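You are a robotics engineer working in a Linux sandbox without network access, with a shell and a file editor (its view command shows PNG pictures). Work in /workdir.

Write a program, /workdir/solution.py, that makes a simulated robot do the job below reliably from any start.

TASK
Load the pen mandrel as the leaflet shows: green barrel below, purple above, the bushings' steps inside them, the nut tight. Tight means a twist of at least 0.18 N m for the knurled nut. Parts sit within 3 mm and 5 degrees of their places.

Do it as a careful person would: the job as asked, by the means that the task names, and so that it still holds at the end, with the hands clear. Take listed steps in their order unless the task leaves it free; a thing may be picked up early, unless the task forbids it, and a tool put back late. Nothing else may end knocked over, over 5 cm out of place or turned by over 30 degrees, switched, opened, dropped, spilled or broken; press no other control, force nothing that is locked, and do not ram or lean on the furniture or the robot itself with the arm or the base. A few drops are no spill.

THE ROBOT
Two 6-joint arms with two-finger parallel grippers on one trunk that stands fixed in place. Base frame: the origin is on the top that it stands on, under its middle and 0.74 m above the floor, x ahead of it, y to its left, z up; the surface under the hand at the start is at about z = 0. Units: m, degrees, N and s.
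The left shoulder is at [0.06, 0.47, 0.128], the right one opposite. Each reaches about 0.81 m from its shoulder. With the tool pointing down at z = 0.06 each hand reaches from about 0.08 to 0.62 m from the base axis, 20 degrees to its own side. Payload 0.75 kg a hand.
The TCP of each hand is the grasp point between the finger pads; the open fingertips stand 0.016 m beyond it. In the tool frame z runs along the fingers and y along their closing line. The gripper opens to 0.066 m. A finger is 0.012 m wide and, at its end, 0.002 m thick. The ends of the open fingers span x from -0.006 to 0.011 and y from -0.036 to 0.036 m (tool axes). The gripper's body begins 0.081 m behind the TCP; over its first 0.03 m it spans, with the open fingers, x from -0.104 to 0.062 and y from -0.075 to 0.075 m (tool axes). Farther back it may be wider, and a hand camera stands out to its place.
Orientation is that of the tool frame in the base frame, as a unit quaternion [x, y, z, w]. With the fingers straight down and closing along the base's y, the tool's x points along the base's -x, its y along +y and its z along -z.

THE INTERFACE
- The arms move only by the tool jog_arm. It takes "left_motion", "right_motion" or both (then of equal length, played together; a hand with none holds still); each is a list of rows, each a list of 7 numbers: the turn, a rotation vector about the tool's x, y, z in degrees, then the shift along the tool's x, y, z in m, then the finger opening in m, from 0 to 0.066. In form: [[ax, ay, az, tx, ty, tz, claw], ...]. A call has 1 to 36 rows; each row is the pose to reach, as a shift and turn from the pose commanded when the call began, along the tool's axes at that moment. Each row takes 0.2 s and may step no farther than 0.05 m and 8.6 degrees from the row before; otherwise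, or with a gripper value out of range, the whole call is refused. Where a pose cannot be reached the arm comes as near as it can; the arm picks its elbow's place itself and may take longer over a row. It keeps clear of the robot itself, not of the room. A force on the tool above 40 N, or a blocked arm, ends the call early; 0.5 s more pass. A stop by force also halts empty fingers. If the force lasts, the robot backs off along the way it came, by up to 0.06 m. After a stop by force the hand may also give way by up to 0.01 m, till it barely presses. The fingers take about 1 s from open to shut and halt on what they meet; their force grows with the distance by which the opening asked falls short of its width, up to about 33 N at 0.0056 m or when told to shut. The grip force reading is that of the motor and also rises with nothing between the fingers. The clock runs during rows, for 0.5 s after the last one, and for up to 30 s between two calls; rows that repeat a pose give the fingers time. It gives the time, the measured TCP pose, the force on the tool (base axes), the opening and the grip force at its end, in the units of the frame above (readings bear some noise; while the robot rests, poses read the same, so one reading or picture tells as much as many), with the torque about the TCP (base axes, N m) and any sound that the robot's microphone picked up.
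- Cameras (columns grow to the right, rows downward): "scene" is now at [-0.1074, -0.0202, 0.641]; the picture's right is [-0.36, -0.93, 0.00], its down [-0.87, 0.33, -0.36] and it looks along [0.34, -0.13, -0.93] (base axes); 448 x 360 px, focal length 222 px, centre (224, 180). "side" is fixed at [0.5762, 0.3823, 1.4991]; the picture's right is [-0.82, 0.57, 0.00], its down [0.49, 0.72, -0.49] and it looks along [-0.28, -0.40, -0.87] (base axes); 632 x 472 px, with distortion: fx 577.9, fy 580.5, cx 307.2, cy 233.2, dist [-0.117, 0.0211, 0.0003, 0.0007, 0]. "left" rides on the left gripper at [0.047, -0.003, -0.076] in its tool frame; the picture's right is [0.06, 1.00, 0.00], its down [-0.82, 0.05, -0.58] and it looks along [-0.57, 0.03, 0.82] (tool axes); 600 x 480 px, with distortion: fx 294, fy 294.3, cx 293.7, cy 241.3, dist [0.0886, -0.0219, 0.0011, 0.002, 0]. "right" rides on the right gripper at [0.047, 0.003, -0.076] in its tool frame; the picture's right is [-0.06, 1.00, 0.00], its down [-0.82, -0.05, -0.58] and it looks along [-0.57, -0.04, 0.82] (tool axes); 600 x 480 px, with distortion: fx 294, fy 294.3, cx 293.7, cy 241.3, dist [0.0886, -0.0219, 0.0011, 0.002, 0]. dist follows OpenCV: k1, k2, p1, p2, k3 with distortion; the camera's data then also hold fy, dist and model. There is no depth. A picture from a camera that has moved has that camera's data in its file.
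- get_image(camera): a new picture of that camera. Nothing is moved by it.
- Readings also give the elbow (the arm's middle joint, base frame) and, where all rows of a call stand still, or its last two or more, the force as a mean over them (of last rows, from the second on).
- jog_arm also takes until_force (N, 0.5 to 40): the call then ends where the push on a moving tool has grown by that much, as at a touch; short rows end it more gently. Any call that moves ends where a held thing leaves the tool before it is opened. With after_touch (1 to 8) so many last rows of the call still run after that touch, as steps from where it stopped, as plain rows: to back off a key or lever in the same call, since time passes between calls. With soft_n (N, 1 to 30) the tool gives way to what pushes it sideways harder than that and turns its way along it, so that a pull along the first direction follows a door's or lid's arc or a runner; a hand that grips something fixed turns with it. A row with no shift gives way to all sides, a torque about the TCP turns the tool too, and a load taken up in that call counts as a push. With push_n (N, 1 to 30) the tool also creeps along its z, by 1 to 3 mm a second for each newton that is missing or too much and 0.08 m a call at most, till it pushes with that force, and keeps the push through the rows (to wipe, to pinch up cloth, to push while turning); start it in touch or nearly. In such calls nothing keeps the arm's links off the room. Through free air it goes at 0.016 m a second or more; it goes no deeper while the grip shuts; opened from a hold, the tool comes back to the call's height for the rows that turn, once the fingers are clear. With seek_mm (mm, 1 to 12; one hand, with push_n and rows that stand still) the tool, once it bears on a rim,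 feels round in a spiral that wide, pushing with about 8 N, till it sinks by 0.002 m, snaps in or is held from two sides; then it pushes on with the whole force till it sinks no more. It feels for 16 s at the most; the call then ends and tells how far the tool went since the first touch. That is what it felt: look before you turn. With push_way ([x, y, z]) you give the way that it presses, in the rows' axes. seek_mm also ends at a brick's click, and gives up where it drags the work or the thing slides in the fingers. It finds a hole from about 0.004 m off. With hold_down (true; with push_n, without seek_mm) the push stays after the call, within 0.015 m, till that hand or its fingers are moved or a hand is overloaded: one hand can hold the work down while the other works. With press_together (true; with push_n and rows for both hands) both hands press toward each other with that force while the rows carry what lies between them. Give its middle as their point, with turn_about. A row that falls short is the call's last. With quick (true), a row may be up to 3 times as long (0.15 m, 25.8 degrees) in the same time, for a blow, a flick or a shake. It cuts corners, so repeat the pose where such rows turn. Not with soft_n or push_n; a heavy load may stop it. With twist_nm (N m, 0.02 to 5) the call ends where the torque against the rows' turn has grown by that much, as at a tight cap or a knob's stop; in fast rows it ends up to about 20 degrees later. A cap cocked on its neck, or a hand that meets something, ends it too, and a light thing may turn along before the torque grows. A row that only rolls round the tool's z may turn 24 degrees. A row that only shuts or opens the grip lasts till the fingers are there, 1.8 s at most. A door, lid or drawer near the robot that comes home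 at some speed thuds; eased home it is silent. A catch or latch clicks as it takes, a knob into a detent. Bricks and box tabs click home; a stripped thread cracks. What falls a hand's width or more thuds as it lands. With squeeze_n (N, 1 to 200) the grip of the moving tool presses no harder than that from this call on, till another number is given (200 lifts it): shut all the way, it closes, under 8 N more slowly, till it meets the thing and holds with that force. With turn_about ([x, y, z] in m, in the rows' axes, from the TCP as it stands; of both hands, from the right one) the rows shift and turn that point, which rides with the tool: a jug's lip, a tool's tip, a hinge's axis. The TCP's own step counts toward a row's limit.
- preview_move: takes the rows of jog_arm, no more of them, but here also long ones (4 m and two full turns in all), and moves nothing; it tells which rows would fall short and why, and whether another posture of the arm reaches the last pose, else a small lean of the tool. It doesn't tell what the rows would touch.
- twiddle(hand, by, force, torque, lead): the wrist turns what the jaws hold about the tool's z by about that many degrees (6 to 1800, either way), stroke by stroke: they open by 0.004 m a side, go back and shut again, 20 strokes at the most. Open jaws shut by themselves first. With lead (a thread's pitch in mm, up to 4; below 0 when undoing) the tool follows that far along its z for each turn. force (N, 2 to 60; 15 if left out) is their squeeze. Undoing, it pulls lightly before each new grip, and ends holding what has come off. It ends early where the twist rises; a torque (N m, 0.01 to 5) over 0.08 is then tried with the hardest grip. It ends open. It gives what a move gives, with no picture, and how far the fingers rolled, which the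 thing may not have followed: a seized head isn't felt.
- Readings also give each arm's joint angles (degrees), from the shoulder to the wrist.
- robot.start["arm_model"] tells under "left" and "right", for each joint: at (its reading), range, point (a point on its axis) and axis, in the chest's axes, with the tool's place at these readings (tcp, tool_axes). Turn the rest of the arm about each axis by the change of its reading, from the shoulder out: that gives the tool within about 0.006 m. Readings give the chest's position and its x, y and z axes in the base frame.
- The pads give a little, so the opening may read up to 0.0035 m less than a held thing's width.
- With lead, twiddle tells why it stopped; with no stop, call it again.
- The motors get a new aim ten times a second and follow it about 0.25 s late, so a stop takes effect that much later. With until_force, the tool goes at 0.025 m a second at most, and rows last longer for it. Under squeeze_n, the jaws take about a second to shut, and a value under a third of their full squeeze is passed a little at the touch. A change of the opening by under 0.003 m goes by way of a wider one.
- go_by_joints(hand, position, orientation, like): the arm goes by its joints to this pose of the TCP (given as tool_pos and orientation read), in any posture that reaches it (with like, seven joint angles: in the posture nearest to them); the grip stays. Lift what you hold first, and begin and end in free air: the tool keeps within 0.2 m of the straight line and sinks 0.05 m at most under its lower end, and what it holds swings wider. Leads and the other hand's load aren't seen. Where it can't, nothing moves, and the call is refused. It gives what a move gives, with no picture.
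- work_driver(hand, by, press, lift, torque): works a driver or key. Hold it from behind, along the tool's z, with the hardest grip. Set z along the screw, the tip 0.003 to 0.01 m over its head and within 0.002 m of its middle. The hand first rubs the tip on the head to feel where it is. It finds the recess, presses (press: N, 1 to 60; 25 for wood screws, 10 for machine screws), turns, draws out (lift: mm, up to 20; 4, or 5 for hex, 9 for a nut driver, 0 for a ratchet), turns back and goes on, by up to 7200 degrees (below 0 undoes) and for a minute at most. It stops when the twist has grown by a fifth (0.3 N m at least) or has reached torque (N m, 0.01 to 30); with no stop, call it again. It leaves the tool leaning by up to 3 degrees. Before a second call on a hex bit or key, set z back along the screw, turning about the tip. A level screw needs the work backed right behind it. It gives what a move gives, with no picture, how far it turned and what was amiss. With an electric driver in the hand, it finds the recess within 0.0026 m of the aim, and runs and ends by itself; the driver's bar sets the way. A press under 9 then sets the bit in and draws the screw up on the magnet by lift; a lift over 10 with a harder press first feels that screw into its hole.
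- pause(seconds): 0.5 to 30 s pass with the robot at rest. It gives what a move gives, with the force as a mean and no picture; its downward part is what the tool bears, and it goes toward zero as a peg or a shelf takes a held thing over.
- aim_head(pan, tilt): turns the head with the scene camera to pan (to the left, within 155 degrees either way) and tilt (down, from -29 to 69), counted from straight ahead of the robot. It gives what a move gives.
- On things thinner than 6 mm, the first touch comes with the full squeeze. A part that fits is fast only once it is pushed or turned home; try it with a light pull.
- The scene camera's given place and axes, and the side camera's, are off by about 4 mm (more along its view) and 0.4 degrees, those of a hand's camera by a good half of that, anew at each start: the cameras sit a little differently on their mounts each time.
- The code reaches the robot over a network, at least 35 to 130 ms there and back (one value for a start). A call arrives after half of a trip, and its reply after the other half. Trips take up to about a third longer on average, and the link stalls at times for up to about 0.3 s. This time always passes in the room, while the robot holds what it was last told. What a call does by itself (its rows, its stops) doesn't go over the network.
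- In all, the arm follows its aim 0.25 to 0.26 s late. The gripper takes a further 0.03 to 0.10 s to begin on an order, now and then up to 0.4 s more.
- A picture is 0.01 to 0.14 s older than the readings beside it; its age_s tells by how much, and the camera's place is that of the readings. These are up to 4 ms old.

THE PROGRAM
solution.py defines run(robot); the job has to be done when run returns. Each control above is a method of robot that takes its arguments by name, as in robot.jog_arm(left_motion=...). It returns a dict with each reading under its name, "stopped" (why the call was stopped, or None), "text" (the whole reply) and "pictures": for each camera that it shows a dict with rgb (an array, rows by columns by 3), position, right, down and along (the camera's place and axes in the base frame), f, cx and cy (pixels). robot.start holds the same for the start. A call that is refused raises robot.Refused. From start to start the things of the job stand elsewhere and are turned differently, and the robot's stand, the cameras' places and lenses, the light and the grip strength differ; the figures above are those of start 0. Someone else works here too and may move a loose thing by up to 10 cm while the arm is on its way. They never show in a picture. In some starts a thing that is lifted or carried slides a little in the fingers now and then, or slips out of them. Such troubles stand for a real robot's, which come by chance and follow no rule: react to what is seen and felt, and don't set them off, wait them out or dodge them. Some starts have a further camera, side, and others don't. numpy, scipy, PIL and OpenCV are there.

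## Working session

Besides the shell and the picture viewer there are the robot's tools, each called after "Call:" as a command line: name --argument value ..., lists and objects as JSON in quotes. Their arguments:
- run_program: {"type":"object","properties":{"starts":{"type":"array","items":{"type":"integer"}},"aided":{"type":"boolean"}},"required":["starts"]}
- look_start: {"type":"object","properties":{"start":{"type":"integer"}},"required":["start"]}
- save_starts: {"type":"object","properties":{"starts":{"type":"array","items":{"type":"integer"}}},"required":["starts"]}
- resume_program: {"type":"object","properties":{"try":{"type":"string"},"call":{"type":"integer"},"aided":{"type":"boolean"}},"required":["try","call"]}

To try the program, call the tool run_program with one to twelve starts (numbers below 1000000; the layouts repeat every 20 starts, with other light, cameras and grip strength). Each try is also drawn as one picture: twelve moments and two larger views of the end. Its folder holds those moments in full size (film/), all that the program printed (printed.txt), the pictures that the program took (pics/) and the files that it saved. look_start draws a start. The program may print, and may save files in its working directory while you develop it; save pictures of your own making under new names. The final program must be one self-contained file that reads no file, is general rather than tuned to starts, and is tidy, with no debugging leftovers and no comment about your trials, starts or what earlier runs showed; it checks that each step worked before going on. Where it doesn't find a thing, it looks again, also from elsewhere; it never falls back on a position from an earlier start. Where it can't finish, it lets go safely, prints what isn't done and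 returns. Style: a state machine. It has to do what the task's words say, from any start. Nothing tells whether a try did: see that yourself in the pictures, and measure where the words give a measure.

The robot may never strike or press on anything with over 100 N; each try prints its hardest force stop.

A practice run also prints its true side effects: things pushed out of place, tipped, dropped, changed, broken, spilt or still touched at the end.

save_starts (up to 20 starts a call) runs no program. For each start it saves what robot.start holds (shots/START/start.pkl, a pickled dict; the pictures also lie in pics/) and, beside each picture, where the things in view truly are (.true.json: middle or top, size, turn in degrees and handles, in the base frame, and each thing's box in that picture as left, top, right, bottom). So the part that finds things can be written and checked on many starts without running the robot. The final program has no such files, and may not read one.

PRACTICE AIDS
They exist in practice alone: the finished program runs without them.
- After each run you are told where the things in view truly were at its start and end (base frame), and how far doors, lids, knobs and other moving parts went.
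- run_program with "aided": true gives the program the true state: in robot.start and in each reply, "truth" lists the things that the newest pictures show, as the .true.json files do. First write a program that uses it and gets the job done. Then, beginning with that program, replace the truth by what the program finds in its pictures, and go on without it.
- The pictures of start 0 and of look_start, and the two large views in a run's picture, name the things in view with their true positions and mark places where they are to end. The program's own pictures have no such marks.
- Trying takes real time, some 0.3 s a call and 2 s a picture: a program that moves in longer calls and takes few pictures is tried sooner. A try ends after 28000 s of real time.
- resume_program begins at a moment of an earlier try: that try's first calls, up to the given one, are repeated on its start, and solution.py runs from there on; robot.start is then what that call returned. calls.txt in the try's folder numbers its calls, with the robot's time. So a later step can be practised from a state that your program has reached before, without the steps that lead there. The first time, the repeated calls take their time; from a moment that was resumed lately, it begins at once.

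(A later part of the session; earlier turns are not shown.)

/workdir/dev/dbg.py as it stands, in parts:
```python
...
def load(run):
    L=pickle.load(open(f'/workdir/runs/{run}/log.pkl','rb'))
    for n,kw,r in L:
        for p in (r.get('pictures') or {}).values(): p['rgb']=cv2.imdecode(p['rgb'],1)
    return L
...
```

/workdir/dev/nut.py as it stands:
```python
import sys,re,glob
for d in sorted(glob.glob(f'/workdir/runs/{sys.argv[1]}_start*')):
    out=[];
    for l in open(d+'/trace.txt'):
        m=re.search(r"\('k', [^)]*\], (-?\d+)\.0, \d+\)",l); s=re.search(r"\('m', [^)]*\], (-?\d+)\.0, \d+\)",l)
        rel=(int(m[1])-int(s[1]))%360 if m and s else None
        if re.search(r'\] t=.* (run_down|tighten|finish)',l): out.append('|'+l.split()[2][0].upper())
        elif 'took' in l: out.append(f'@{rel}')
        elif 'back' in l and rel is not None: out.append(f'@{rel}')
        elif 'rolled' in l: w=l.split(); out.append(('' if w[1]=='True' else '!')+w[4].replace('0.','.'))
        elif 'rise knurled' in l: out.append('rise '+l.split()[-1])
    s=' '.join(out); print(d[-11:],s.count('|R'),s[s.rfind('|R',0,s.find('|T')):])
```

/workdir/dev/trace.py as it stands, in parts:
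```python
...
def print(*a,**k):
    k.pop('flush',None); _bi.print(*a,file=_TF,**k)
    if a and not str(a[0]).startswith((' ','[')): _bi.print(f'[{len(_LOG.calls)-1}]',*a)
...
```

Call:
run_program --starts '[120,121,122,123,124,125,126,127,128,129,130,131]'

```text
start 120: the program ran to its end; ended at 779 s after 630 calls; force stops 0; side effects: none; picture: runs/027_start120/film.png
truly, at the start (base frame, m): black spacer middle [0.165, -0.12, 0.024], turned 90.0 degrees; end bushing middle [0.165, -0.4, 0.025], turned 90.0 degrees; green pen barrel middle [0.235, -0.37, 0.041], turned 90.0 degrees; double bushing middle [0.165, 0.0, 0.03], turned 90.0 degrees; purple pen barrel middle [0.235, -0.09, 0.036], turned 90.0 degrees; black spacer middle [0.165, -0.34, 0.024], turned 90.0 degrees; knurled nut middle [0.2, -0.46, 0.023], turned -90.0 degrees; mandrel leaflet middle [0.423, -0.329, 0.133], turned -91.0 degrees; blue t-shirt middle [0.342, 0.233, 0.031]; red t-shirt middle [0.668, -0.323, 0.031]; mandrel stand middle [0.2, -0.23, 0.126], turned -90.0 degrees; mandrel parts board middle [0.2, -0.23, 0.013], turned -90.0 degrees; folded green t-shirt middle [0.095, 0.195, 0.031], turned -89.0 degrees; folded green t-shirt middle [0.105, 0.199, 0.01], turned -91.0 degrees
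truly, at the end (base frame, m): black spacer middle [0.202, -0.232, 0.22], turned 66.0 degrees; end bushing middle [0.202, -0.232, 0.08], turned 86.0 degrees; green pen barrel middle [0.202, -0.232, 0.111], turned 123.0 degrees; double bushing middle [0.202, -0.232, 0.145], turned 64.0 degrees; purple pen barrel middle [0.202, -0.231, 0.174], turned 77.0 degrees; end bushing middle [0.202, -0.232, 0.199], turned 66.0 degrees; black spacer middle [0.202, -0.232, 0.06], turned 122.0 degrees; knurled nut middle [0.201, -0.232, 0.239], turned 25.0 degrees; mandrel stand middle [0.201, -0.232, 0.126], turned -96.0 degrees; blue t-shirt middle [0.342, 0.233, 0.031]; mandrel parts board middle [0.2, -0.23, 0.013], turned -90.0 degrees; mandrel leaflet middle [0.423, -0.329, 0.133], turned -91.0 degrees; folded green t-shirt middle [0.095, 0.195, 0.031], turned -89.0 degrees; folded green t-shirt middle [0.105, 0.199, 0.01], turned -91.0 degrees

start 121: the program ran to its end; ended at 767 s after 579 calls; force stops 0; side effects: none; picture: runs/027_start121/film.png
truly, at the start (base frame, m): black spacer middle [0.165, -0.12, 0.024], turned 90.0 degrees; green pen barrel middle [0.235, -0.37, 0.041], turned 90.0 degrees; purple pen barrel middle [0.235, -0.09, 0.036], turned 90.0 degrees; black spacer middle [0.165, -0.34, 0.024], turned 90.0 degrees; knurled nut middle [0.2, -0.46, 0.023], turned -90.0 degrees; mandrel leaflet middle [0.404, -0.265, 0.133], turned -93.0 degrees; blue t-shirt middle [0.342, 0.233, 0.031]; mandrel stand middle [0.2, -0.23, 0.126], turned -90.0 degrees; red t-shirt middle [0.668, -0.323, 0.031]; mandrel parts board middle [0.2, -0.23, 0.013], turned -90.0 degrees; folded green t-shirt middle [0.095, 0.195, 0.031],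 turned -89.0 degrees; folded green t-shirt middle [0.105, 0.199, 0.01], turned -91.0 degrees
truly, at the end (base frame, m): black spacer middle [0.2, -0.229, 0.22], turned 74.0 degrees; end bushing middle [0.2, -0.229, 0.08], turned 130.0 degrees; green pen barrel middle [0.199, -0.229, 0.111], turned 129.0 degrees; double bushing middle [0.2, -0.229, 0.145], turned 58.0 degrees; purple pen barrel middle [0.2, -0.229, 0.174], turned 82.0 degrees; end bushing middle [0.2, -0.229, 0.199], turned 70.0 degrees; black spacer middle [0.2, -0.229, 0.06], turned 129.0 degrees; knurled nut middle [0.2, -0.229, 0.239], turned 36.0 degrees; mandrel stand middle [0.2, -0.229, 0.126], turned -92.0 degrees; blue t-shirt middle [0.342, 0.233, 0.031]; mandrel parts board middle [0.2, -0.23, 0.013], turned -90.0 degrees; mandrel leaflet middle [0.404, -0.265, 0.133], turned -93.0 degrees; folded green t-shirt middle [0.095, 0.195, 0.031], turned -89.0 degrees; folded green t-shirt middle [0.105, 0.199, 0.01], turned -91.0 degrees

start 122: the program ran to its end; ended at 769 s after 600 calls; force stops 0; side effects: none; picture: runs/027_start122/film.png
truly, at the start (base frame, m): black spacer middle [0.165, -0.12, 0.024], turned 90.0 degrees; green pen barrel middle [0.235, -0.37, 0.041], turned 90.0 degrees; purple pen barrel middle [0.235, -0.09, 0.036], turned 90.0 degrees; knurled nut middle [0.2, -0.46, 0.023], turned -90.0 degrees; mandrel leaflet middle [0.419, -0.326, 0.133], turned -93.0 degrees; blue t-shirt middle [0.342, 0.233, 0.031]; mandrel stand middle [0.2, -0.23, 0.126], turned -90.0 degrees; mandrel parts board middle [0.2, -0.23, 0.013], turned -90.0 degrees; folded green t-shirt middle [0.095, 0.195, 0.031], turned -89.0 degrees
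truly, at the end (base frame, m): black spacer middle [0.198, -0.229, 0.22], turned 78.0 degrees; end bushing middle [0.198, -0.229, 0.08], turned 92.0 degrees; green pen barrel middle [0.198, -0.229, 0.111], turned 127.0 degrees; double bushing middle [0.198, -0.229, 0.145], turned 72.0 degrees; purple pen barrel middle [0.198, -0.229, 0.174], turned 81.0 degrees; end bushing middle [0.198, -0.229, 0.199], turned 73.0 degrees; black spacer middle [0.198, -0.229, 0.06], turned 128.0 degrees; knurled nut middle [0.198, -0.229, 0.239], turned 29.0 degrees; mandrel stand middle [0.198, -0.229, 0.126], turned -94.0 degrees; blue t-shirt middle [0.342, 0.233, 0.031]; mandrel parts board middle [0.2, -0.23, 0.013], turned -90.0 degrees; mandrel leaflet middle [0.419, -0.326, 0.133], turned -93.0 degrees; folded green t-shirt middle [0.095, 0.195, 0.031], turned -89.0 degrees

start 123: the program ran to its end; ended at 764 s after 549 calls; force stops 0; side effects: none; picture: runs/027_start123/film.png
truly, at the start (base frame, m): black spacer middle [0.165, -0.12, 0.024], turned 90.0 degrees; green pen barrel middle [0.235, -0.37, 0.041], turned 90.0 degrees; double bushing middle [0.165, 0.0, 0.03], turned 90.0 degrees; purple pen barrel middle [0.235, -0.09, 0.036], turned 90.0 degrees; end bushing middle [0.165, -0.06, 0.027], turned 90.0 degrees; black spacer middle [0.165, -0.34, 0.024], turned 90.0 degrees; knurled nut middle [0.2, -0.46, 0.023], turned -90.0 degrees; mandrel leaflet middle [0.439, -0.282, 0.133], turned -95.0 degrees; blue t-shirt middle [0.342, 0.233, 0.031]; mandrel stand middle [0.2, -0.23, 0.126], turned -90.0 degrees; red t-shirt middle [0.668, -0.323, 0.031]; mandrel parts board middle [0.2, -0.23, 0.013], turned -90.0 degrees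; folded green t-shirt middle [0.095, 0.195, 0.031], turned -89.0 degrees; folded green t-shirt middle [0.105, 0.199, 0.01], turned -91.0 degrees
truly, at the end (base frame, m): black spacer middle [0.205, -0.236, 0.22], turned 62.0 degrees; end bushing middle [0.205, -0.236, 0.08], turned 124.0 degrees; green pen barrel middle [0.205, -0.235, 0.111], turned 124.0 degrees; double bushing middle [0.205, -0.235, 0.145], turned 62.0 degrees; purple pen barrel middle [0.205, -0.236, 0.174], turned 75.0 degrees; end bushing middle [0.205, -0.236, 0.199], turned 63.0 degrees; black spacer middle [0.205, -0.236, 0.06], turned 124.0 degrees; knurled nut middle [0.205, -0.236, 0.239], turned 27.0 degrees; mandrel stand middle [0.205, -0.236, 0.126], turned -98.0 degrees; blue t-shirt middle [0.342, 0.233, 0.031]; mandrel parts board middle [0.2, -0.23, 0.013], turned -90.0 degrees; mandrel leaflet middle [0.439, -0.282, 0.133], turned -95.0 degrees; folded green t-shirt middle [0.095, 0.195, 0.031], turned -89.0 degrees; folded green t-shirt middle [0.105, 0.199, 0.01], turned -91.0 degrees

start 124: the program ran to its end; ended at 772 s after 547 calls; force stops 0; side effects: none; picture: runs/027_start124/film.png
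truly, at the start (base frame, m): black spacer middle [0.165, -0.12, 0.024], turned 90.0 degrees; end bushing middle [0.165, -0.4, 0.025], turned 90.0 degrees; green pen barrel middle [0.235, -0.37, 0.041], turned 90.0 degrees; double bushing middle [0.165, 0.0, 0.03], turned 90.0 degrees; purple pen barrel middle [0.235, -0.09, 0.036], turned 90.0 degrees; end bushing middle [0.165, -0.06, 0.027], turned 90.0 degrees; black spacer middle [0.165, -0.34, 0.024], turned 90.0 degrees; knurled nut middle [0.2, -0.46, 0.023], turned -90.0 degrees; mandrel leaflet middle [0.424, -0.329, 0.133], turned -98.0 degrees; blue t-shirt middle [0.342, 0.233, 0.031]; red t-shirt middle [0.668, -0.323, 0.031]; mandrel stand middle [0.2, -0.23, 0.126], turned -90.0 degrees; mandrel parts board middle [0.2, -0.23, 0.013], turned -90.0 degrees; folded green t-shirt middle [0.095, 0.195, 0.031], turned -89.0 degrees; folded green t-shirt middle [0.105, 0.199, 0.01], turned -91.0 degrees
truly, at the end (base frame, m): black spacer middle [0.201, -0.232, 0.22], turned 71.0 degrees; end bushing middle [0.201, -0.232, 0.08], turned 93.0 degrees; green pen barrel middle [0.201, -0.232, 0.111], turned 128.0 degrees; double bushing middle [0.201, -0.232, 0.145], turned 64.0 degrees; purple pen barrel middle [0.201, -0.232, 0.174], turned 81.0 degrees; end bushing middle [0.201, -0.232, 0.199], turned 69.0 degrees; black spacer middle [0.201, -0.232, 0.06], turned 138.0 degrees; knurled nut middle [0.201, -0.232, 0.239], turned 30.0 degrees; mandrel stand middle [0.201, -0.232, 0.126], turned -92.0 degrees; blue t-shirt middle [0.342, 0.233, 0.031]; mandrel parts board middle [0.2, -0.23, 0.013], turned -90.0 degrees; mandrel leaflet middle [0.424, -0.329, 0.133], turned -98.0 degrees; folded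 green t-shirt middle [0.095, 0.195, 0.031], turned -89.0 degrees; folded green t-shirt middle [0.105, 0.199, 0.01], turned -91.0 degrees

start 125: the program ran to its end; ended at 821 s after 663 calls; force stops 0; side effects: none; picture: runs/027_start125/film.png
truly, at the start (base frame, m): black spacer middle [0.165, -0.12, 0.024], turned 90.0 degrees; green pen barrel middle [0.235, -0.37, 0.041], turned 90.0 degrees; double bushing middle [0.165, 0.0, 0.03], turned 90.0 degrees; purple pen barrel middle [0.235, -0.09, 0.036], turned 90.0 degrees; end bushing middle [0.165, -0.06, 0.027], turned 90.0 degrees; black spacer middle [0.165, -0.34, 0.024], turned 90.0 degrees; knurled nut middle [0.2, -0.46, 0.023], turned -90.0 degrees; mandrel leaflet middle [0.429, -0.304, 0.133], turned -82.0 degrees; blue t-shirt middle [0.342, 0.233, 0.031]; red t-shirt middle [0.668, -0.323, 0.031]; mandrel stand middle [0.2, -0.23, 0.126], turned -90.0 degrees; mandrel parts board middle [0.2, -0.23, 0.013], turned -90.0 degrees; folded green t-shirt middle [0.095, 0.195, 0.031], turned -89.0 degrees; folded green t-shirt middle [0.105, 0.199, 0.01], turned -91.0 degrees
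truly, at the end (base frame, m): black spacer middle [0.198, -0.227, 0.22], turned 66.0 degrees; end bushing middle [0.198, -0.227, 0.08], turned 88.0 degrees; green pen barrel middle [0.197, -0.227, 0.111], turned 124.0 degrees; double bushing middle [0.198, -0.227, 0.145], turned 65.0 degrees; purple pen barrel middle [0.198, -0.227, 0.174], turned 78.0 degrees; end bushing middle [0.198, -0.227, 0.199], turned 66.0 degrees; black spacer middle [0.198, -0.227, 0.06], turned 133.0 degrees; knurled nut middle [0.198, -0.226, 0.239], turned 30.0 degrees; mandrel stand middle [0.198, -0.226, 0.126], turned -95.0 degrees; mandrel parts board middle [0.2, -0.23, 0.013], turned -90.0 degrees; blue t-shirt middle [0.342, 0.233, 0.031]; mandrel leaflet middle [0.429, -0.304, 0.133], turned -82.0 degrees; folded green t-shirt middle [0.095, 0.195, 0.031], turned -89.0 degrees; folded green t-shirt middle [0.105, 0.199, 0.01], turned -91.0 degrees

start 126: the program ran to its end; ended at 783 s after 533 calls; force stops 0; side effects: none; picture: runs/027_start126/film.png
truly, at the start (base frame, m): black spacer middle [0.165, -0.12, 0.024], turned 90.0 degrees; green pen barrel middle [0.235, -0.37, 0.041], turned 90.0 degrees; purple pen barrel middle [0.235, -0.09, 0.036], turned 90.0 degrees; black spacer middle [0.165, -0.34, 0.024], turned 90.0 degrees; knurled nut middle [0.2, -0.46, 0.023], turned -90.0 degrees; mandrel leaflet middle [0.436, -0.315, 0.133], turned -97.0 degrees; blue t-shirt middle [0.342, 0.233, 0.031]; mandrel stand middle [0.2, -0.23, 0.126], turned -90.0 degrees; mandrel parts board middle [0.2, -0.23, 0.013], turned -90.0 degrees; folded green t-shirt middle [0.095, 0.195, 0.031], turned -89.0 degrees
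truly, at the end (base frame, m): black spacer middle [0.203, -0.233, 0.22], turned 70.0 degrees; end bushing middle [0.203, -0.233, 0.08], turned 129.0 degrees; green pen barrel middle [0.203, -0.233, 0.111], turned 129.0 degrees; double bushing middle [0.203, -0.233, 0.145], turned 67.0 degrees; purple pen barrel middle [0.204, -0.233, 0.174], turned 81.0 degrees; end bushing middle [0.203, -0.233, 0.199], turned 69.0 degrees; black spacer middle [0.203, -0.234, 0.06], turned 136.0 degrees; knurled nut middle [0.203, -0.233, 0.239], turned 43.0 degrees; mandrel stand middle [0.203, -0.233, 0.126], turned -92.0 degrees; mandrel parts board middle [0.2, -0.23, 0.013], turned -90.0 degrees; blue t-shirt middle [0.342, 0.233, 0.031]; mandrel leaflet middle [0.436, -0.315, 0.133], turned -97.0 degrees; folded green t-shirt middle [0.095, 0.195, 0.031], turned -89.0 degrees

start 127: the program ran to its end; ended at 748 s after 556 calls; force stops 0; side effects: none; picture: runs/027_start127/film.png
truly, at the start (base frame, m): black spacer middle [0.165, -0.12, 0.024], turned 90.0 degrees; end bushing middle [0.165, -0.4, 0.025], turned 90.0 degrees; green pen barrel middle [0.235, -0.37, 0.041], turned 90.0 degrees; double bushing middle [0.165, 0.0, 0.03], turned 90.0 degrees; purple pen barrel middle [0.235, -0.09, 0.036], turned 90.0 degrees; end bushing middle [0.165, -0.06, 0.027], turned 90.0 degrees; black spacer middle [0.165, -0.34, 0.024], turned 90.0 degrees; knurled nut middle [0.2, -0.46, 0.023], turned -90.0 degrees; mandrel leaflet middle [0.419, -0.269, 0.133], turned -91.0 degrees; blue t-shirt middle [0.342, 0.233, 0.031]; red t-shirt middle [0.668, -0.323, 0.031]; mandrel stand middle [0.2, -0.23, 0.126], turned -90.0 degrees; mandrel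 parts board middle [0.2, -0.23, 0.013], turned -90.0 degrees; folded green t-shirt middle [0.095, 0.195, 0.031], turned -89.0 degrees; folded green t-shirt middle [0.105, 0.199, 0.01], turned -91.0 degrees
truly, at the end (base frame, m): black spacer middle [0.199, -0.227, 0.22], turned 71.0 degrees; end bushing middle [0.199, -0.227, 0.08], turned 92.0 degrees; green pen barrel middle [0.199, -0.227, 0.111], turned 128.0 degrees; double bushing middle [0.199, -0.227, 0.145], turned 56.0 degrees; purple pen barrel middle [0.199, -0.227, 0.174], turned 90.0 degrees; end bushing middle [0.199, -0.227, 0.199], turned 68.0 degrees; black spacer middle [0.199, -0.227, 0.06], turned 128.0 degrees; knurled nut middle [0.199, -0.227, 0.239], turned 20.0 degrees; mandrel stand middle [0.199, -0.227, 0.126], turned -94.0 degrees; blue t-shirt middle [0.342, 0.233, 0.031]; mandrel parts board middle [0.2, -0.23, 0.013], turned -90.0 degrees; mandrel leaflet middle [0.419, -0.269, 0.133], turned -91.0 degrees; folded green t-shirt middle [0.095, 0.195, 0.031], turned -89.0 degrees; folded green t-shirt middle [0.105, 0.199, 0.01], turned -91.0 degrees
[285] the double bushing does not go on the rod

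start 128: the program ran to its end; ended at 717 s after 529 calls; force stops 0; side effects: none; picture: runs/027_start128/film.png
truly, at the start (base frame, m): black spacer middle [0.165, -0.12, 0.024], turned 90.0 degrees; green pen barrel middle [0.235, -0.37, 0.041], turned 90.0 degrees; purple pen barrel middle [0.235, -0.09, 0.036], turned 90.0 degrees; black spacer middle [0.165, -0.34, 0.024], turned 90.0 degrees; knurled nut middle [0.2, -0.46, 0.023], turned -90.0 degrees; mandrel leaflet middle [0.421, -0.331, 0.133], turned -95.0 degrees; blue t-shirt middle [0.342, 0.233, 0.031]; mandrel stand middle [0.2, -0.23, 0.126], turned -90.0 degrees; red t-shirt middle [0.668, -0.323, 0.031]; mandrel parts board middle [0.2, -0.23, 0.013], turned -90.0 degrees; folded green t-shirt middle [0.095, 0.195, 0.031], turned -89.0 degrees; folded green t-shirt middle [0.105, 0.199, 0.01], turned -91.0 degrees
truly, at the end (base frame, m): black spacer middle [0.204, -0.234, 0.22], turned 66.0 degrees; end bushing middle [0.204, -0.234, 0.08], turned 86.0 degrees; green pen barrel middle [0.204, -0.234, 0.111], turned 122.0 degrees; double bushing middle [0.204, -0.234, 0.145], turned 59.0 degrees; purple pen barrel middle [0.204, -0.234, 0.174], turned 74.0 degrees; end bushing middle [0.204, -0.234, 0.199], turned 63.0 degrees; black spacer middle [0.204, -0.234, 0.06], turned 122.0 degrees; knurled nut middle [0.204, -0.235, 0.239], turned 21.0 degrees; mandrel stand middle [0.204, -0.235, 0.126], turned -99.0 degrees; blue t-shirt middle [0.342, 0.233, 0.031]; mandrel parts board middle [0.2, -0.23, 0.013], turned -90.0 degrees; mandrel leaflet middle [0.421, -0.331, 0.133], turned -95.0 degrees; folded green t-shirt middle [0.095, 0.195, 0.031],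 turned -89.0 degrees; folded green t-shirt middle [0.105, 0.199, 0.01], turned -91.0 degrees
[263] the double bushing is not on the rod

start 129: the program ran to its end; ended at 764 s after 594 calls; force stops 0; side effects: none; picture: runs/027_start129/film.png
truly, at the start (base frame, m): green pen barrel middle [0.235, -0.37, 0.041], turned 90.0 degrees; purple pen barrel middle [0.235, -0.09, 0.036], turned 90.0 degrees; black spacer middle [0.165, -0.34, 0.024], turned 90.0 degrees; knurled nut middle [0.2, -0.46, 0.023], turned -90.0 degrees; mandrel leaflet middle [0.425, -0.275, 0.133], turned -87.0 degrees; blue t-shirt middle [0.342, 0.233, 0.031]; mandrel stand middle [0.2, -0.23, 0.126], turned -90.0 degrees; red t-shirt middle [0.668, -0.323, 0.031]; mandrel parts board middle [0.2, -0.23, 0.013], turned -90.0 degrees; folded green t-shirt middle [0.095, 0.195, 0.031], turned -89.0 degrees; folded green t-shirt middle [0.105, 0.199, 0.01], turned -91.0 degrees
truly, at the end (base frame, m): black spacer middle [0.203, -0.233, 0.22], turned 70.0 degrees; end bushing middle [0.203, -0.233, 0.08], turned 90.0 degrees; green pen barrel middle [0.203, -0.233, 0.111], turned 126.0 degrees; double bushing middle [0.203, -0.233, 0.145], turned 59.0 degrees; purple pen barrel middle [0.203, -0.233, 0.174], turned 75.0 degrees; end bushing middle [0.203, -0.233, 0.199], turned 59.0 degrees; black spacer middle [0.203, -0.233, 0.06], turned 126.0 degrees; knurled nut middle [0.203, -0.233, 0.239], turned 32.0 degrees; mandrel stand middle [0.203, -0.233, 0.126], turned -95.0 degrees; blue t-shirt middle [0.342, 0.233, 0.031]; mandrel parts board middle [0.2, -0.23, 0.013], turned -90.0 degrees; mandrel leaflet middle [0.425, -0.275, 0.133],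 turned -87.0 degrees; folded green t-shirt middle [0.095, 0.195, 0.031], turned -89.0 degrees; folded green t-shirt middle [0.105, 0.199, 0.01], turned -91.0 degrees
[292] the double bushing does not go on the rod

start 130: the program ran to its end; ended at 742 s after 503 calls; force stops 0; side effects: none; picture: runs/027_start130/film.png
truly, at the start (base frame, m): black spacer middle [0.165, -0.12, 0.024], turned 90.0 degrees; green pen barrel middle [0.235, -0.37, 0.041], turned 90.0 degrees; purple pen barrel middle [0.235, -0.09, 0.036], turned 90.0 degrees; black spacer middle [0.165, -0.34, 0.024], turned 90.0 degrees; knurled nut middle [0.2, -0.46, 0.023], turned -90.0 degrees; mandrel leaflet middle [0.437, -0.287, 0.133], turned -83.0 degrees; blue t-shirt middle [0.342, 0.233, 0.031]; mandrel stand middle [0.2, -0.23, 0.126], turned -90.0 degrees; mandrel parts board middle [0.2, -0.23, 0.013], turned -90.0 degrees; folded green t-shirt middle [0.095, 0.195, 0.031], turned -89.0 degrees
truly, at the end (base frame, m): black spacer middle [0.201, -0.23, 0.22], turned 67.0 degrees; end bushing middle [0.201, -0.23, 0.08], turned 116.0 degrees; green pen barrel middle [0.201, -0.23, 0.111], turned 123.0 degrees; double bushing middle [0.201, -0.23, 0.145], turned 62.0 degrees; purple pen barrel middle [0.202, -0.23, 0.174], turned 88.0 degrees; end bushing middle [0.201, -0.231, 0.199], turned 49.0 degrees; black spacer middle [0.201, -0.23, 0.06], turned 116.0 degrees; knurled nut middle [0.202, -0.231, 0.239], turned 25.0 degrees; mandrel stand middle [0.202, -0.231, 0.126], turned -98.0 degrees; blue t-shirt middle [0.342, 0.233, 0.031]; mandrel parts board middle [0.2, -0.23, 0.013], turned -90.0 degrees; mandrel leaflet middle [0.437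, -0.287, 0.133], turned -83.0 degrees; folded green t-shirt middle [0.095, 0.195, 0.031], turned -89.0 degrees

start 131: the program ran to its end; ended at 791 s after 543 calls; force stops 0; side effects: none; picture: runs/027_start131/film.png
truly, at the start (base frame, m): black spacer middle [0.165, -0.12, 0.024], turned 90.0 degrees; green pen barrel middle [0.235, -0.37, 0.041], turned 90.0 degrees; double bushing middle [0.165, 0.0, 0.03], turned 90.0 degrees; purple pen barrel middle [0.235, -0.09, 0.036], turned 90.0 degrees; end bushing middle [0.165, -0.06, 0.027], turned 90.0 degrees; black spacer middle [0.165, -0.34, 0.024], turned 90.0 degrees; knurled nut middle [0.2, -0.46, 0.023], turned -90.0 degrees; mandrel leaflet middle [0.423, -0.319, 0.133], turned -91.0 degrees; blue t-shirt middle [0.342, 0.233, 0.031]; red t-shirt middle [0.668, -0.323, 0.031]; mandrel stand middle [0.2, -0.23, 0.126], turned -90.0 degrees; mandrel parts board middle [0.2, -0.23, 0.013], turned -90.0 degrees; folded green t-shirt middle [0.095, 0.195, 0.031], turned -89.0 degrees; folded green t-shirt middle [0.105, 0.199, 0.01], turned -91.0 degrees
truly, at the end (base frame, m): black spacer middle [0.198, -0.227, 0.22], turned 73.0 degrees; end bushing middle [0.198, -0.227, 0.08], turned 126.0 degrees; green pen barrel middle [0.198, -0.227, 0.111], turned 126.0 degrees; double bushing middle [0.198, -0.227, 0.145], turned 66.0 degrees; purple pen barrel middle [0.198, -0.228, 0.174], turned 80.0 degrees; end bushing middle [0.198, -0.227, 0.199], turned 71.0 degrees; black spacer middle [0.198, -0.227, 0.06], turned 123.0 degrees; knurled nut middle [0.198, -0.227, 0.239], turned 29.0 degrees; mandrel stand middle [0.198, -0.227, 0.126], turned -95.0 degrees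; mandrel parts board middle [0.2, -0.23, 0.013], turned -90.0 degrees; blue t-shirt middle [0.342, 0.233, 0.031]; mandrel leaflet middle [0.423, -0.319, 0.133], turned -91.0 degrees; folded green t-shirt middle [0.095, 0.195, 0.031], turned -89.0 degrees; folded green t-shirt middle [0.105, 0.199, 0.01], turned -91.0 degrees
```

```bash
cd /workdir; python dev/stats.py 027; python dev/nut.py 027; for s in 127 128 129; do echo "=== $s"; sed -n '/pick_up double/,/choose purple/p' runs/027_start$s/trace.txt | cut -c1-260; done
```

```text
120 cal 0.86 held q0.68 slide1.2 tip2 rod 2.6 q0.57 loc 0.56 nut 0.59 rise -0.5..1.0 
121 cal 0.89 held q0.72 slide2.0 tip2 rod 1.5 q0.57 loc 0.63 nut 0.61 rise -0.5..1.0 feel_in:double 
122 cal 0.86 held q0.74 slide0.8 tip1 rod 1.7 q0.58 loc 0.60 nut 0.57 rise -0.5..1.0 
123 cal 0.85 held q0.73 slide2.7 tip5 rod 4.6 q0.66 loc 0.59 nut 0.62 rise -0.2..1.0 feel_in:upper e
124 cal 0.86 held q0.69 slide1.0 tip5 rod 1.5 q0.63 loc 0.61 nut 0.60 rise -0.8..0.8 
125 cal 0.89 held q0.70 slide2.2 tip2 rod 2.6 q0.65 loc 0.62 nut 0.58 rise -0.5..1.2 feel_in:black s feel_in:green b feel_in:knurled
126 cal 0.73 held q0.69 slide4.4 tip2 rod 2.6 q0.70 loc 0.62 nut 0.60 rise -0.5..1.2 feel_in:knurled
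127 cal 0.84 held q0.61 slide6.0 tip14 rod 2.2 q0.61 loc 0.61 nut 0.57 rise -0.2..1.0 feel_in:double  recover:double 
128 cal 0.83 held q0.70 slide4.8 tip1 rod 3.1 q0.46 loc 0.60 nut 0.61 rise -0.8..1.2 recover:double 
129 cal 0.70 held q0.70 slide6.7 tip2 rod 2.7 q0.59 loc 0.62 nut 0.58 rise -0.5..1.2 recover:double  feel_in:upper e feel_in:knurled
130 cal 0.85 held q0.73 slide1.0 tip1 rod 2.5 q0.65 loc 0.63 nut 0.59 rise -0.5..1.2 
131 cal 0.83 held q0.70 slide1.3 tip2 rod 1.1 q0.59 loc 0.60 nut 0.59 rise -0.5..0.5 
27_start120 7 |R @None !-.05 |T @None .11 .16 .18 .24 .21 .21 .18 .16 .17 .15 .08 .04 |T @None .23 .25 .27 .28 .27 .36 .36 rise 1.0 |F
27_start121 7 |R @None !-.12 |T @None .21 .17 .19 .13 .1 .1 -.08 .12 .17 .23 .21 .23 |T @None .27 .28 .29 .3 rise 0.2 |F
27_start122 7 |R @None !-.07 |T @None .15 .16 .22 .2 .2 .25 .23 .23 .19 .12 .12 .09 |T @None .22 .21 .29 .29 rise 0.0 |F
27_start123 7 |R @None !-.12 |T @None .14 .15 .14 .15 .17 .14 .13 .06 .17 .21 .24 .25 |T @None .21 .25 .26 .07 .16 .28 .3 .3 rise 1.0 |F
27_start124 7 |R @None !-.11 |T @None .1 .06 .03 .03 .11 .19 .19 .18 .19 .21 .15 .24 |T @None .23 .23 .23 .28 .27 .28 .32 .25 .28 .29 rise 0.8 |F
27_start125 7 |R @None !-.14 |T @None .14 .14 .15 .21 .21 .26 .23 .19 .13 .11 .04 .02 |T @None .26 .25 .28 .32 .33 rise 0.8 |F
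27_start126 7 |R @None !-.09 |T @None .15 .14 .19 .18 .2 .18 .16 .2 .25 .26 .24 .31 |T @None .25 .27 .28 .24 .17 .19 .1 .08 .0 .09 .19 .3 |T @None .27 .31 .32 rise 1.2 |F
27_start127 7 |R @None !-.11 |T @None .18 .2 .19 .22 .18 .27 .25 .28 .31 .33 rise -0.2 |F
27_start128 7 |R @None !-.11 |T @None .2 .24 .26 .27 .28 .33 .29 rise 1.0 |F
27_start129 7 |R @None !-.09 |T @None .23 .19 .19 .23 .23 .26 .27 .3 .3 rise 0.8 |F
27_start130 7 |R @None !-.08 |T @None .2 .23 .25 .21 .21 .28 .29 .33 rise 1.2 |F
27_start131 7 |R @None !-.13 |T @None .17 .21 .19 .25 .19 .24 .16 .22 .16 .16 .05 .05 |T @None .23 .26 .27 .33 .32 rise 0.2 |F
=== 127
[268] t=271.3 pick_up double bushing
      locate double bushing 0.61 by [-0.1 -0.1  0.3]
      settle True [ 0.2 -0.   0.2 -0.3  0.9  0. ]
   [273] {'squeeze_n': 200} p [0.1663 0.0019 0.0455] f [2.6, 11.7, -0.5] tz 0.0 w 0.0145 
      r_read 0.4833 [77.4 30.6 81.1  1.3 67.4 -1.8]
[274] t=280.7 carry double bushing
      held 0.75 foot by [ 1.5 -0.1 -5.8] axis [ 0.1 -0. ] -> [ 3. -0.]
      rod [-0.   0.1 -0.   0.6  1.1 -0.9] agr 0.74
[276] t=284.7 thread double bushing
      settle True [-0.2 -0.1 -0.  -0.4 -0.3 -0.8]
   [282] {'until_force': 18} p [ 0.2021 -0.2257  0.2635] f [3.3, 5.6, 21.7] tz -0.02 w 0.0148 
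      down_to 0.2300 left 10.2
[282] t=293.0 feel_in double bushing
   [283] {'push_n': 8, 'seek_mm': 4} p [ 0.2016 -0.226   0.2537] f [-0.2, 0.3, 1.0] tz 0.0 w 0.0146 ['the right tool went since the first touch: [-0.0005, -0.0004, -0.0098]', 'stopped in row 2 (right hand): it sank and bears again, or is held from two sides; t
   [284] {'until_force': 18} p [ 0.2017 -0.2263  0.2532] f [-2.5, -4.2, -2.7] tz 0.03 w 0.0146 ["stopped in row 3 (right hand): the force on the tool changed by as much as was asked; the commanded pose now lies on the row's line, as far along as the tool got"]
   [285] {'until_force': 18} p [ 0.2018 -0.2261  0.2515] f [-1.5, -1.5, 0.4] tz -0.04 w 0.0146 ["stopped in row 3 (right hand): the force on the tool changed by as much as was asked; the commanded pose now lies on the row's line, as far along as the tool got"]
      down_to 0.2190 left 9.4
the double bushing does not go on the rod
[285] t=301.5 recover double bushing
[285] t=301.5 get_clear double bushing
[286] t=303.1 carry double bushing
      held 0.61 foot by [ 2.5  0.1 -1.6] axis [ 3. -0.] -> [-10.5   0.1]
      rod [ 0.2 -0.   0.   0.3  0.1 -1. ] agr 0.85
[288] t=305.1 thread double bushing
      settle True [ 0.3 -0.1  0.1  0.   0.6 -0.2]
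   [294] {'until_force': 18} p [ 0.1993 -0.2305  0.2532] f [2.3, 5.5, 3.5] tz -0.01 w 0.0146 
      down_to 0.2300 left 0.8
   [295] {'until_force': 18} p [ 0.2004 -0.2304  0.2473] f [-2.4, -2.1, 16.3] tz 0.0 w 0.0146 
      down_to 0.2190 left 5.8
[295] t=314.7 lower double bushing
   [296] {'until_force': 18} p [ 0.2002 -0.2293  0.164 ] f [-0.8, -1.8, 20.0] tz 0.03 w 0.0146 
      down_to 0.1406 left 1.0
[296] t=318.8 let_go double bushing
[298] t=322.6 check double bushing
      rod [-0.2  0.2  0.   0.6  0.8  0.2] agr 0.71
      rise double bushing 0.0
[300] t=326.2 choose purple barrel
=== 128
[242] t=259.2 pick_up double bushing
      locate double bushing 0.63 by [0.5 0.1 0.2]
      settle True [ 0.   0.1  0.2  0.3  0.5 -0.1]
   [250] {'squeeze_n': 200} p [0.1679 0.0025 0.0437] f [-1.2, -5.4, 3.3] tz -0.03 w 0.0151 
      r_read 0.4798 [77.3 31.2 81.1  0.3 68.1  0.9]
[251] t=270.8 carry double bushing
      held 0.73 foot by [-0.3 -0.  -0.1] axis [0.2 0. ] -> [ 0. -0.]
      rod [-0.4  0.1  0.   0.8  1.8 -0.8] agr 0.80
[253] t=274.8 thread double bushing
      settle True [ 0.3 -0.1  0.1  0.4  0.1  0.3]
   [257] {'until_force': 18} p [ 0.2031 -0.2281  0.2576] f [4.5, 5.9, 4.3] tz -0.01 w 0.0151 
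      down_to 0.2300 left 0.1
   [258] {'until_force': 18} p [ 0.2035 -0.2282  0.2499] f [2.8, 4.3, 8.5] tz 0.0 w 0.0151 
      down_to 0.2190 left 3.4
[258] t=282.4 lower double bushing
   [259] {'until_force': 18} p [ 0.2031 -0.228   0.1607] f [-1.1, -1.4, 4.7] tz 0.01 w 0.015 
      down_to 0.1355 left -2.3
[259] t=286.8 let_go double bushing
[261] t=290.6 check double bushing
      rod [ 0.3  0.7 -0.   2.4 -0.4  0.7] agr 0.46
      rise double bushing None
the double bushing is not on the rod
[263] t=294.6 recover double bushing
[263] t=294.6 get_clear double bushing
[265] t=299.6 take_stock double bushing
      rod [-0.4  0.2 -0.   0.6  1.   1.1] agr 0.76
      rise double bushing 0.0
[267] t=301.2 check double bushing
      rod [-0.4  0.2 -0.   0.5  1.1  1.1] agr 0.73
      rise double bushing -0.2
[269] t=303.4 choose purple barrel
=== 129
[276] t=262.2 pick_up double bushing
      locate double bushing 0.62 by [-0.5  0.3  0.4]
      settle True [ 0.2  0.1  0.2 -0.2  0.5  1.4]
   [281] {'squeeze_n': 200} p [0.162  0.0033 0.0455] f [3.1, 12.2, 0.2] tz 0.03 w 0.0147 
      r_read 0.4882 [77.9 30.9 81.7  2.1 64.8  0.1]
[282] t=271.1 carry double bushing
      held 0.82 foot by [ 1.5  0.  -6.5] axis [-0.1 -0. ] -> [ 2.2 -0.1]
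      rod [-0.2 -0.1  0.   0.1  0.7 -0.5] agr 0.90
[284] t=275.1 thread double bushing
      settle True [-0.2  0.1 -0.1  0.1 -0.7  1.1]
   [291] {'until_force': 18} p [ 0.1969 -0.2302  0.2515] f [2.8, 6.8, 4.7] tz 0.03 w 0.0147 
      down_to 0.2300 left -0.5
   [292] {'until_force': 18} p [ 0.1971 -0.2305  0.2487] f [0.5, 1.6, 14.2] tz 0.02 w 0.0147 
      down_to 0.2190 left 7.6
the double bushing does not go on the rod
[292] t=285.1 recover double bushing
[292] t=285.1 get_clear double bushing
[293] t=286.6 carry double bushing
      held 0.82 foot by [ 0.1  0.  -0.3] axis [ 2.2 -0.1] -> [ 2.3 -0.2]
      rod [-0.1 -0.1 -0.   0.1  0.9 -0.6] agr 0.86
[295] t=288.6 thread double bushing
      settle True [-0.1  0.2  0.3 -0.1 -0.7 -0.6]
   [302] {'until_force': 18} p [ 0.1975 -0.229   0.2523] f [2.2, 4.7, 4.0] tz 0.01 w 0.0147 
      down_to 0.2300 left 0.6
   [303] {'until_force': 18} p [ 0.197  -0.2289  0.2397] f [3.5, 4.6, 4.8] tz -0.01 w 0.0147 
      down_to 0.2190 left -1.0
[303] t=298.7 lower double bushing
   [304] {'until_force': 18} p [ 0.197  -0.2287  0.1648] f [-0.8, 0.6, 11.5] tz 0.0 w 0.0147 
      down_to 0.1413 left 1.8
[304] t=302.6 let_go double bushing
[306] t=305.6 check double bushing
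      rod [-0.5 -0.  -0.   0.6  0.4  1.1] agr 0.83
      rise double bushing 0.5
[308] t=309.6 choose purple barrel
```

```bash
cd /workdir && python dev/nut.py 016; python dev/nut.py 018; python dev/nut.py 015 2>/dev/null | cut -c1-900; ls runs/027_start129/ov*held* runs/027_start127/ov*held* runs/027_start128/ov*rise*; cat dev/mont.py
```

```text
016_start40 7 |R @12 !-.11 |T @125 .18 .22 .23 .21 .3 .23 .32 rise 0.0 |F
016_start41 7 |R @16 !-.14 |T @146 .12 .16 .18 .22 .16 .17 .09 .05 .01 .11 .19 .19 |T @136 .22 .24 .24 .27 .29 .31 rise 0.2 @126 -.26 @127 -.26 @128 -.21 @131 -.19 @133 -.19 @134 -.18 @136 -.16 @139 -.16 @141 -.12 @143 -.18 @145 -.13 @146 -.17 @148 -.14 @150 -.1 @152 |F
016_start42 7 |R @13 !-.1 |T @146 .11 .12 -.01 .04 .12 .19 .16 .21 .21 .2 .2 .26 |T @134 .26 .2 .21 .2 .18 .15 .15 .14 .07 .08 -.03 .1 |T @130 .25 .26 .28 .26 .33 .3 rise 1.0 |F
016_start43 7 |R @18 !-.1 |T @143 .17 .2 .17 .18 .22 .23 .22 .23 .24 .3 .25 .24 |T @124 .22 .34 .32 rise 1.0 @121 -.08 @121 -.11 @121 -.12 @122 -.15 @122 -.18 @123 -.26 @123 -.28 @123 -.26 @125 -.22 @127 -.22 @129 -.19 @130 -.19 @133 -.16 @135 -.17 @137 |F
016_start44 7 |R @18 !-.11 |T @146 .14 .16 .19 .17 .16 .13 .07 .06 -.04 .12 .17 .19 |T @138 .2 .24 .23 .26 .22 .27 .26 .24 .23 .18 .18 .17 |T @126 .28 .34 .34 rise 1.0 |F
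016_start45 7 |R @18 !-.12 |T @135 .23 .24 .25 .22 .3 .31 rise 0.8 @124 -.16 @124 -.19 @125 -.16 @125 -.11 @126 -.01 @126 -.05 @126 -.13 @126 -.15 @126 -.16 @128 -.17 @129 -.18 @132 -.18 @134 -.14 @136 -.16 @138 |F
016_start46 7 |R @17 !-.06 |T @148 .15 .11 .06 .06 .05 -.13 .11 .15 .16 .17 .23 .21 |T @141 .21 .2 .14 .23 .24 .24 .27 .28 .22 .22 .2 .15 |T @128 .27 .33 .35 rise 1.0 |F
016_start47 7 |R @16 !-.09 |T @144 .17 .18 .2 .18 .19 .18 .1 .1 .03 .17 .17 .21 |T @137 .21 .25 .28 .25 .28 .24 .24 .2 .17 .18 .15 .16 |T @128 .23 .27 .36 .31 rise 1.0 @122 -.15 @122 -.16 @123 -.14 @123 -.07 @123 -.06 @122 -.07 @123 -.15 @123 -.13 @123 -.25 @124 -.28 @124 -.27 @127 -.26 @129 -.18 @130 -.22 @132 |F
016_start48 7 |R @20 !-.09 |T @144 .11 .18 .2 .17 .21 .22 .21 .22 .27 .22 .2 .16 |T @128 .26 .27 .28 .28 .33 .35 rise 0.8 |F
016_start50 7 |R @15 !-.14 |T @142 .19 .18 .19 .19 .2 .18 .24 .24 .23 .2 .08 .05 |T @130 .22 .28 .29 .3 rise 0.8 |F
016_start52 7 |R @21 !-.1 |T @135 .24 .22 .24 .32 .25 .28 .32 rise 1.0 |F
016_start54 7 |R @18 !-.07 |T @143 .17 .21 .2 .09 .21 .14 .13 .09 .11 .03 -.01 .08 |T @138 .23 .23 .27 .25 .3 .32 rise 1.0 |F
018_start63 7 |R @15 !-.05 |T @116 .06 -.02 .08 .17 .17 .19 .25 .24 .28 .24 .32 .29 rise 0.5 |F
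018_start64 7 |R @15 !-.08 |T @126 .18 .23 .24 .21 .25 .32 .29 rise 0.5 |F
018_start65 7 |R @14 !-.14 |T @148 .12 .06 .0 .09 .15 .16 .18 .18 .2 .27 .25 .27 |T @134 .24 .28 .29 .28 .34 rise 1.0 |F
018_start66 7 |R @17 !-.07 |T @147 .15 .12 .16 .14 .09 .08 .02 .1 .14 .17 .18 .17 |T @137 .2 .22 .24 .24 .26 .27 .31 .32 rise 1.0 |F
018_start67 7 |R @16 !-.06 |T @146 .16 .14 .15 .21 .15 .14 .07 .07 .0 .01 .1 .16 |T @139 .19 .2 .24 .27 .26 .29 .28 .32 rise 1.0 |F
018_start68 7 |R @18 !-.11 |T @148 .15 .14 .16 .17 .19 .2 .14 .06 .03 .16 .17 .24 |T @137 .22 .22 .22 .26 .26 .31 .36 rise 1.0 |F
018_start69 7 |R @16 !-.08 |T @142 .2 .19 .08 .06 .07 .01 .02 .15 .23 .21 .23 .22 |T @136 .22 .22 .28 .28 .24 .17 .17 .17 .11 .09 .03 .04 |T @132 .25 .29 .28 .29 rise 0.5 |F
018_start70 0 
018_start71 0 
018_start72 0 
018_start73 0 
018_start74 7 |R @18 !-.17 |T @148 .18 .14 .2 .18 .2 .26 .25 .26 .26 .29 .22 .21 |T @131 .14 .25 .32 .32 rise 1.2 |F
015_start29 20 |R @17 ![-.04 |T @174 ![ |R @163 ![ |T @163 ![ |R @163 ![ |T @163 ![ |R @163 ![-.01 |T @163 ![ |R @163 ![ |T @163 ![ |R @163 ![-.02 |T @163 ![ |R @163 ![ |T @163 ![ |R @163 ![ |T @163 ![ |R @163 ![-.15 |T @163 ![ |R @163 ![ |T @163 ![ |R @163 ![-.11 |T @162 ![ |R @163 ![ |T rise 4.2 rise 4.2 rise 4.2 |R
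015_start31 20 |R @17 ![ |T @174 ![ |R @162 ![ |T @163 ![ |R @163 ![ |T @163 ![ |R @163 ![ |T @163 ![ |R @163 ![ |T @163 ![ |R @163 ![ |T @163 ![.1 |R @163 ![ |T @162 ![ |R @162 ![ |T @162 ![ |R @162 ![ |T @162 ![ |R @162 ![ |T @163 ![-.1 |R @163 ![ |T @162 ![ |R @162 ![ |T rise 1.0 rise 1.0 |R
015_start33 19 |R @15 ![ |T @169 ![-.04 |R @162 ![-.04 |T @161 ![-.12 |R @161 ![-.1 |T @161 ![-.12 |R @161 ![-.16 |T @161 ![-.16 |R @161 ![-.09 |T @161 ![-.04 |R @161 ![-.13 |T @161 ![ |R @162 ![-.06 |T @161 ![-.11 |R @161 ![-.04 |T @161 ![-.14 |R @161 ![-.19 |T rise -0.5 rise -0.8 |R @161 ![-.18 |T @161 ![-.08 |R @161 ![ |T rise 0.8 rise -0.5 |R @161 ![-.22 |T @161 ![-.1 |R rise -0.2 rise -0.5
015_start35 20 |R @13 ![-.18 |T @171 [.09 |R @159 ![-.2 |T @159 ![-.17 |R @159 ![-.19 |T @159 ![ |R @159 ![ |T @159 ![-.1 |R @159 ![ |T @160 ![-.13 |R @160 ![-.07 |T @160 ![-.1 |R @160 ![-.05 |T @160 ![-.12 |R @159 ![-.01 |T @159 ![-.07 |R @159 ![-.13 |T @159 ![-.17 |R @159 ![ |T @159 ![-.1 |R @159 ![-.13 |T @159 ![-.11 |R @159 ![ |T rise 1.5 rise 1.5 |R rise 1.0 rise 1.0
runs/027_start127/ov003_held.jpg
runs/027_start127/ov011_held.jpg
runs/027_start127/ov016_held.jpg
runs/027_start127/ov024_held.jpg
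runs/027_start127/ov026_held.jpg
runs/027_start127/ov031_held.jpg
runs/027_start127/ov039_held.jpg
runs/027_start127/ov045_held.jpg
runs/027_start127/ov050_held.jpg
runs/027_start128/ov005_rise.jpg
runs/027_start128/ov013_rise.jpg
runs/027_start128/ov018_rise.jpg
runs/027_start128/ov026_rise.jpg
runs/027_start128/ov027_rise.jpg
runs/027_start128/ov028_rise.jpg
runs/027_start128/ov033_rise.jpg
runs/027_start128/ov041_rise.jpg
runs/027_start128/ov046_rise.jpg
runs/027_start128/ov067_rise.jpg
runs/027_start129/ov003_held.jpg
runs/027_start129/ov011_held.jpg
runs/027_start129/ov016_held.jpg
runs/027_start129/ov023_held.jpg
runs/027_start129/ov025_held.jpg
runs/027_start129/ov030_held.jpg
runs/027_start129/ov038_held.jpg
runs/027_start129/ov043_held.jpg
runs/027_start129/ov048_held.jpg
import sys,cv2,numpy as np
def mont(files,out,cols=3,scale=1.0,rot=False,label=True):
    ims=[]
    for f in files:
        im=cv2.imread(f) if isinstance(f,str) else f
        if rot: im=im[::-1,::-1].copy()
        im=cv2.resize(im,None,fx=scale,fy=scale,interpolation=cv2.INTER_CUBIC if scale>1 else cv2.INTER_AREA)
        if label and isinstance(f,str): cv2.putText(im,f.split('/')[-1][:-4],(3,14),0,0.5,(0,255,255),1)
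        ims.append(im)
    H=max(i.shape[0] for i in ims);W=max(i.shape[1] for i in ims)
    rows=(len(ims)+cols-1)//cols
    o=np.zeros((rows*H,cols*W,3),np.uint8)
    for k,i in enumerate(ims): o[k//cols*H:k//cols*H+i.shape[0],k%cols*W:k%cols*W+i.shape[1]]=i
    cv2.imwrite(out,o)
if __name__=='__main__':
    mont(sys.argv[5:],sys.argv[1],int(sys.argv[2]),float(sys.argv[3]),sys.argv[4]=='r')
```

```bash
cd /workdir/dev && python - <<'E'
import pickle,glob,numpy as np
for d in sorted(glob.glob('../runs/027_*')+glob.glob('../runs/016_start4[1357]')):
    L=pickle.load(open(d+'/log.pkl','rb')); fw=[];bk=[];aft=[]
    for i,(n,kw,r) in enumerate(L):
        if n=='jog_arm' and kw.get('twist_nm') and not r['stopped']: fw.append(r['right_ft_torque'][2])
        if n=='jog_arm' and 'twist_nm' not in kw and len(kw['right_motion'])>10 and abs(kw['right_motion'][-1][2])>70 and abs(kw['right_motion'][-1][5])<.003 and kw['right_motion'][-1][2]<0: bk.append(r['right_ft_torque'][2])
    print(d[-8:],'fwd',fw,'back %.3f +- %.3f'%(np.mean(bk),np.std(bk)),len(bk))
E
cd /workdir && python dev/mont.py /tmp/m.png 4 0.8 n runs/027_start127/ov024_held.jpg runs/027_start127/ov026_held.jpg runs/027_start129/ov023_held.jpg runs/027_start129/ov025_held.jpg runs/027_start128/ov026_rise.jpg runs/027_start128/ov027_rise.jpg runs/027_start130/$(cd runs/027_start130; ls ov*held* | sed -n 4p)  runs/027_start126/$(cd runs/027_start126; ls ov*held* | sed -n 4p)
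```

```text
_start41 fwd [0.06, 0.04, 0.06, 0.06, 0.07, 0.02] back -0.020 +- 0.020 26
_start43 fwd [0.04, -0.01, 0.03, 0.04, 0.02, 0.05] back -0.006 +- 0.018 25
_start45 fwd [0.04, 0.04, 0.04, 0.06, 0.02, 0.03] back -0.008 +- 0.018 22
_start47 fwd [0.08, 0.06, 0.09, 0.08, 0.05, 0.03] back -0.015 +- 0.021 28
start120 fwd [0.02, 0.02, 0.07, 0.01, 0.01, 0.08] back -0.019 +- 0.020 19
start121 fwd [0.0, 0.03, 0.03, 0.01, 0.06, 0.07] back -0.005 +- 0.020 24
start122 fwd [0.04, 0.04, 0.05, 0.06, 0.06, 0.07] back -0.001 +- 0.022 20
start123 fwd [0.05, 0.06, 0.03, 0.02, 0.03, 0.04] back -0.003 +- 0.021 16
start124 fwd [0.04, 0.02, 0.04, 0.07, 0.01, 0.05] back -0.014 +- 0.020 22
start125 fwd [0.07, 0.08, 0.06, 0.02, 0.04, 0.03] back -0.018 +- 0.020 22
start126 fwd [0.05, 0.06, 0.04, 0.04, 0.05, 0.07] back -0.011 +- 0.023 24
start127 fwd [-0.01, 0.06, 0.04, 0.07, 0.04, 0.04] back -0.009 +- 0.022 21
start128 fwd [0.07, 0.05, 0.03, 0.06, 0.06, 0.03] back -0.011 +- 0.017 17
start129 fwd [0.08, 0.04, 0.07, 0.0, 0.02, -0.01] back -0.013 +- 0.025 19
start130 fwd [0.08, 0.07, 0.05, 0.09, 0.05, 0.03] back -0.010 +- 0.021 22
start131 fwd [0.03, 0.01, 0.07, 0.04, 0.07, 0.01] back -0.009 +- 0.014 18
```

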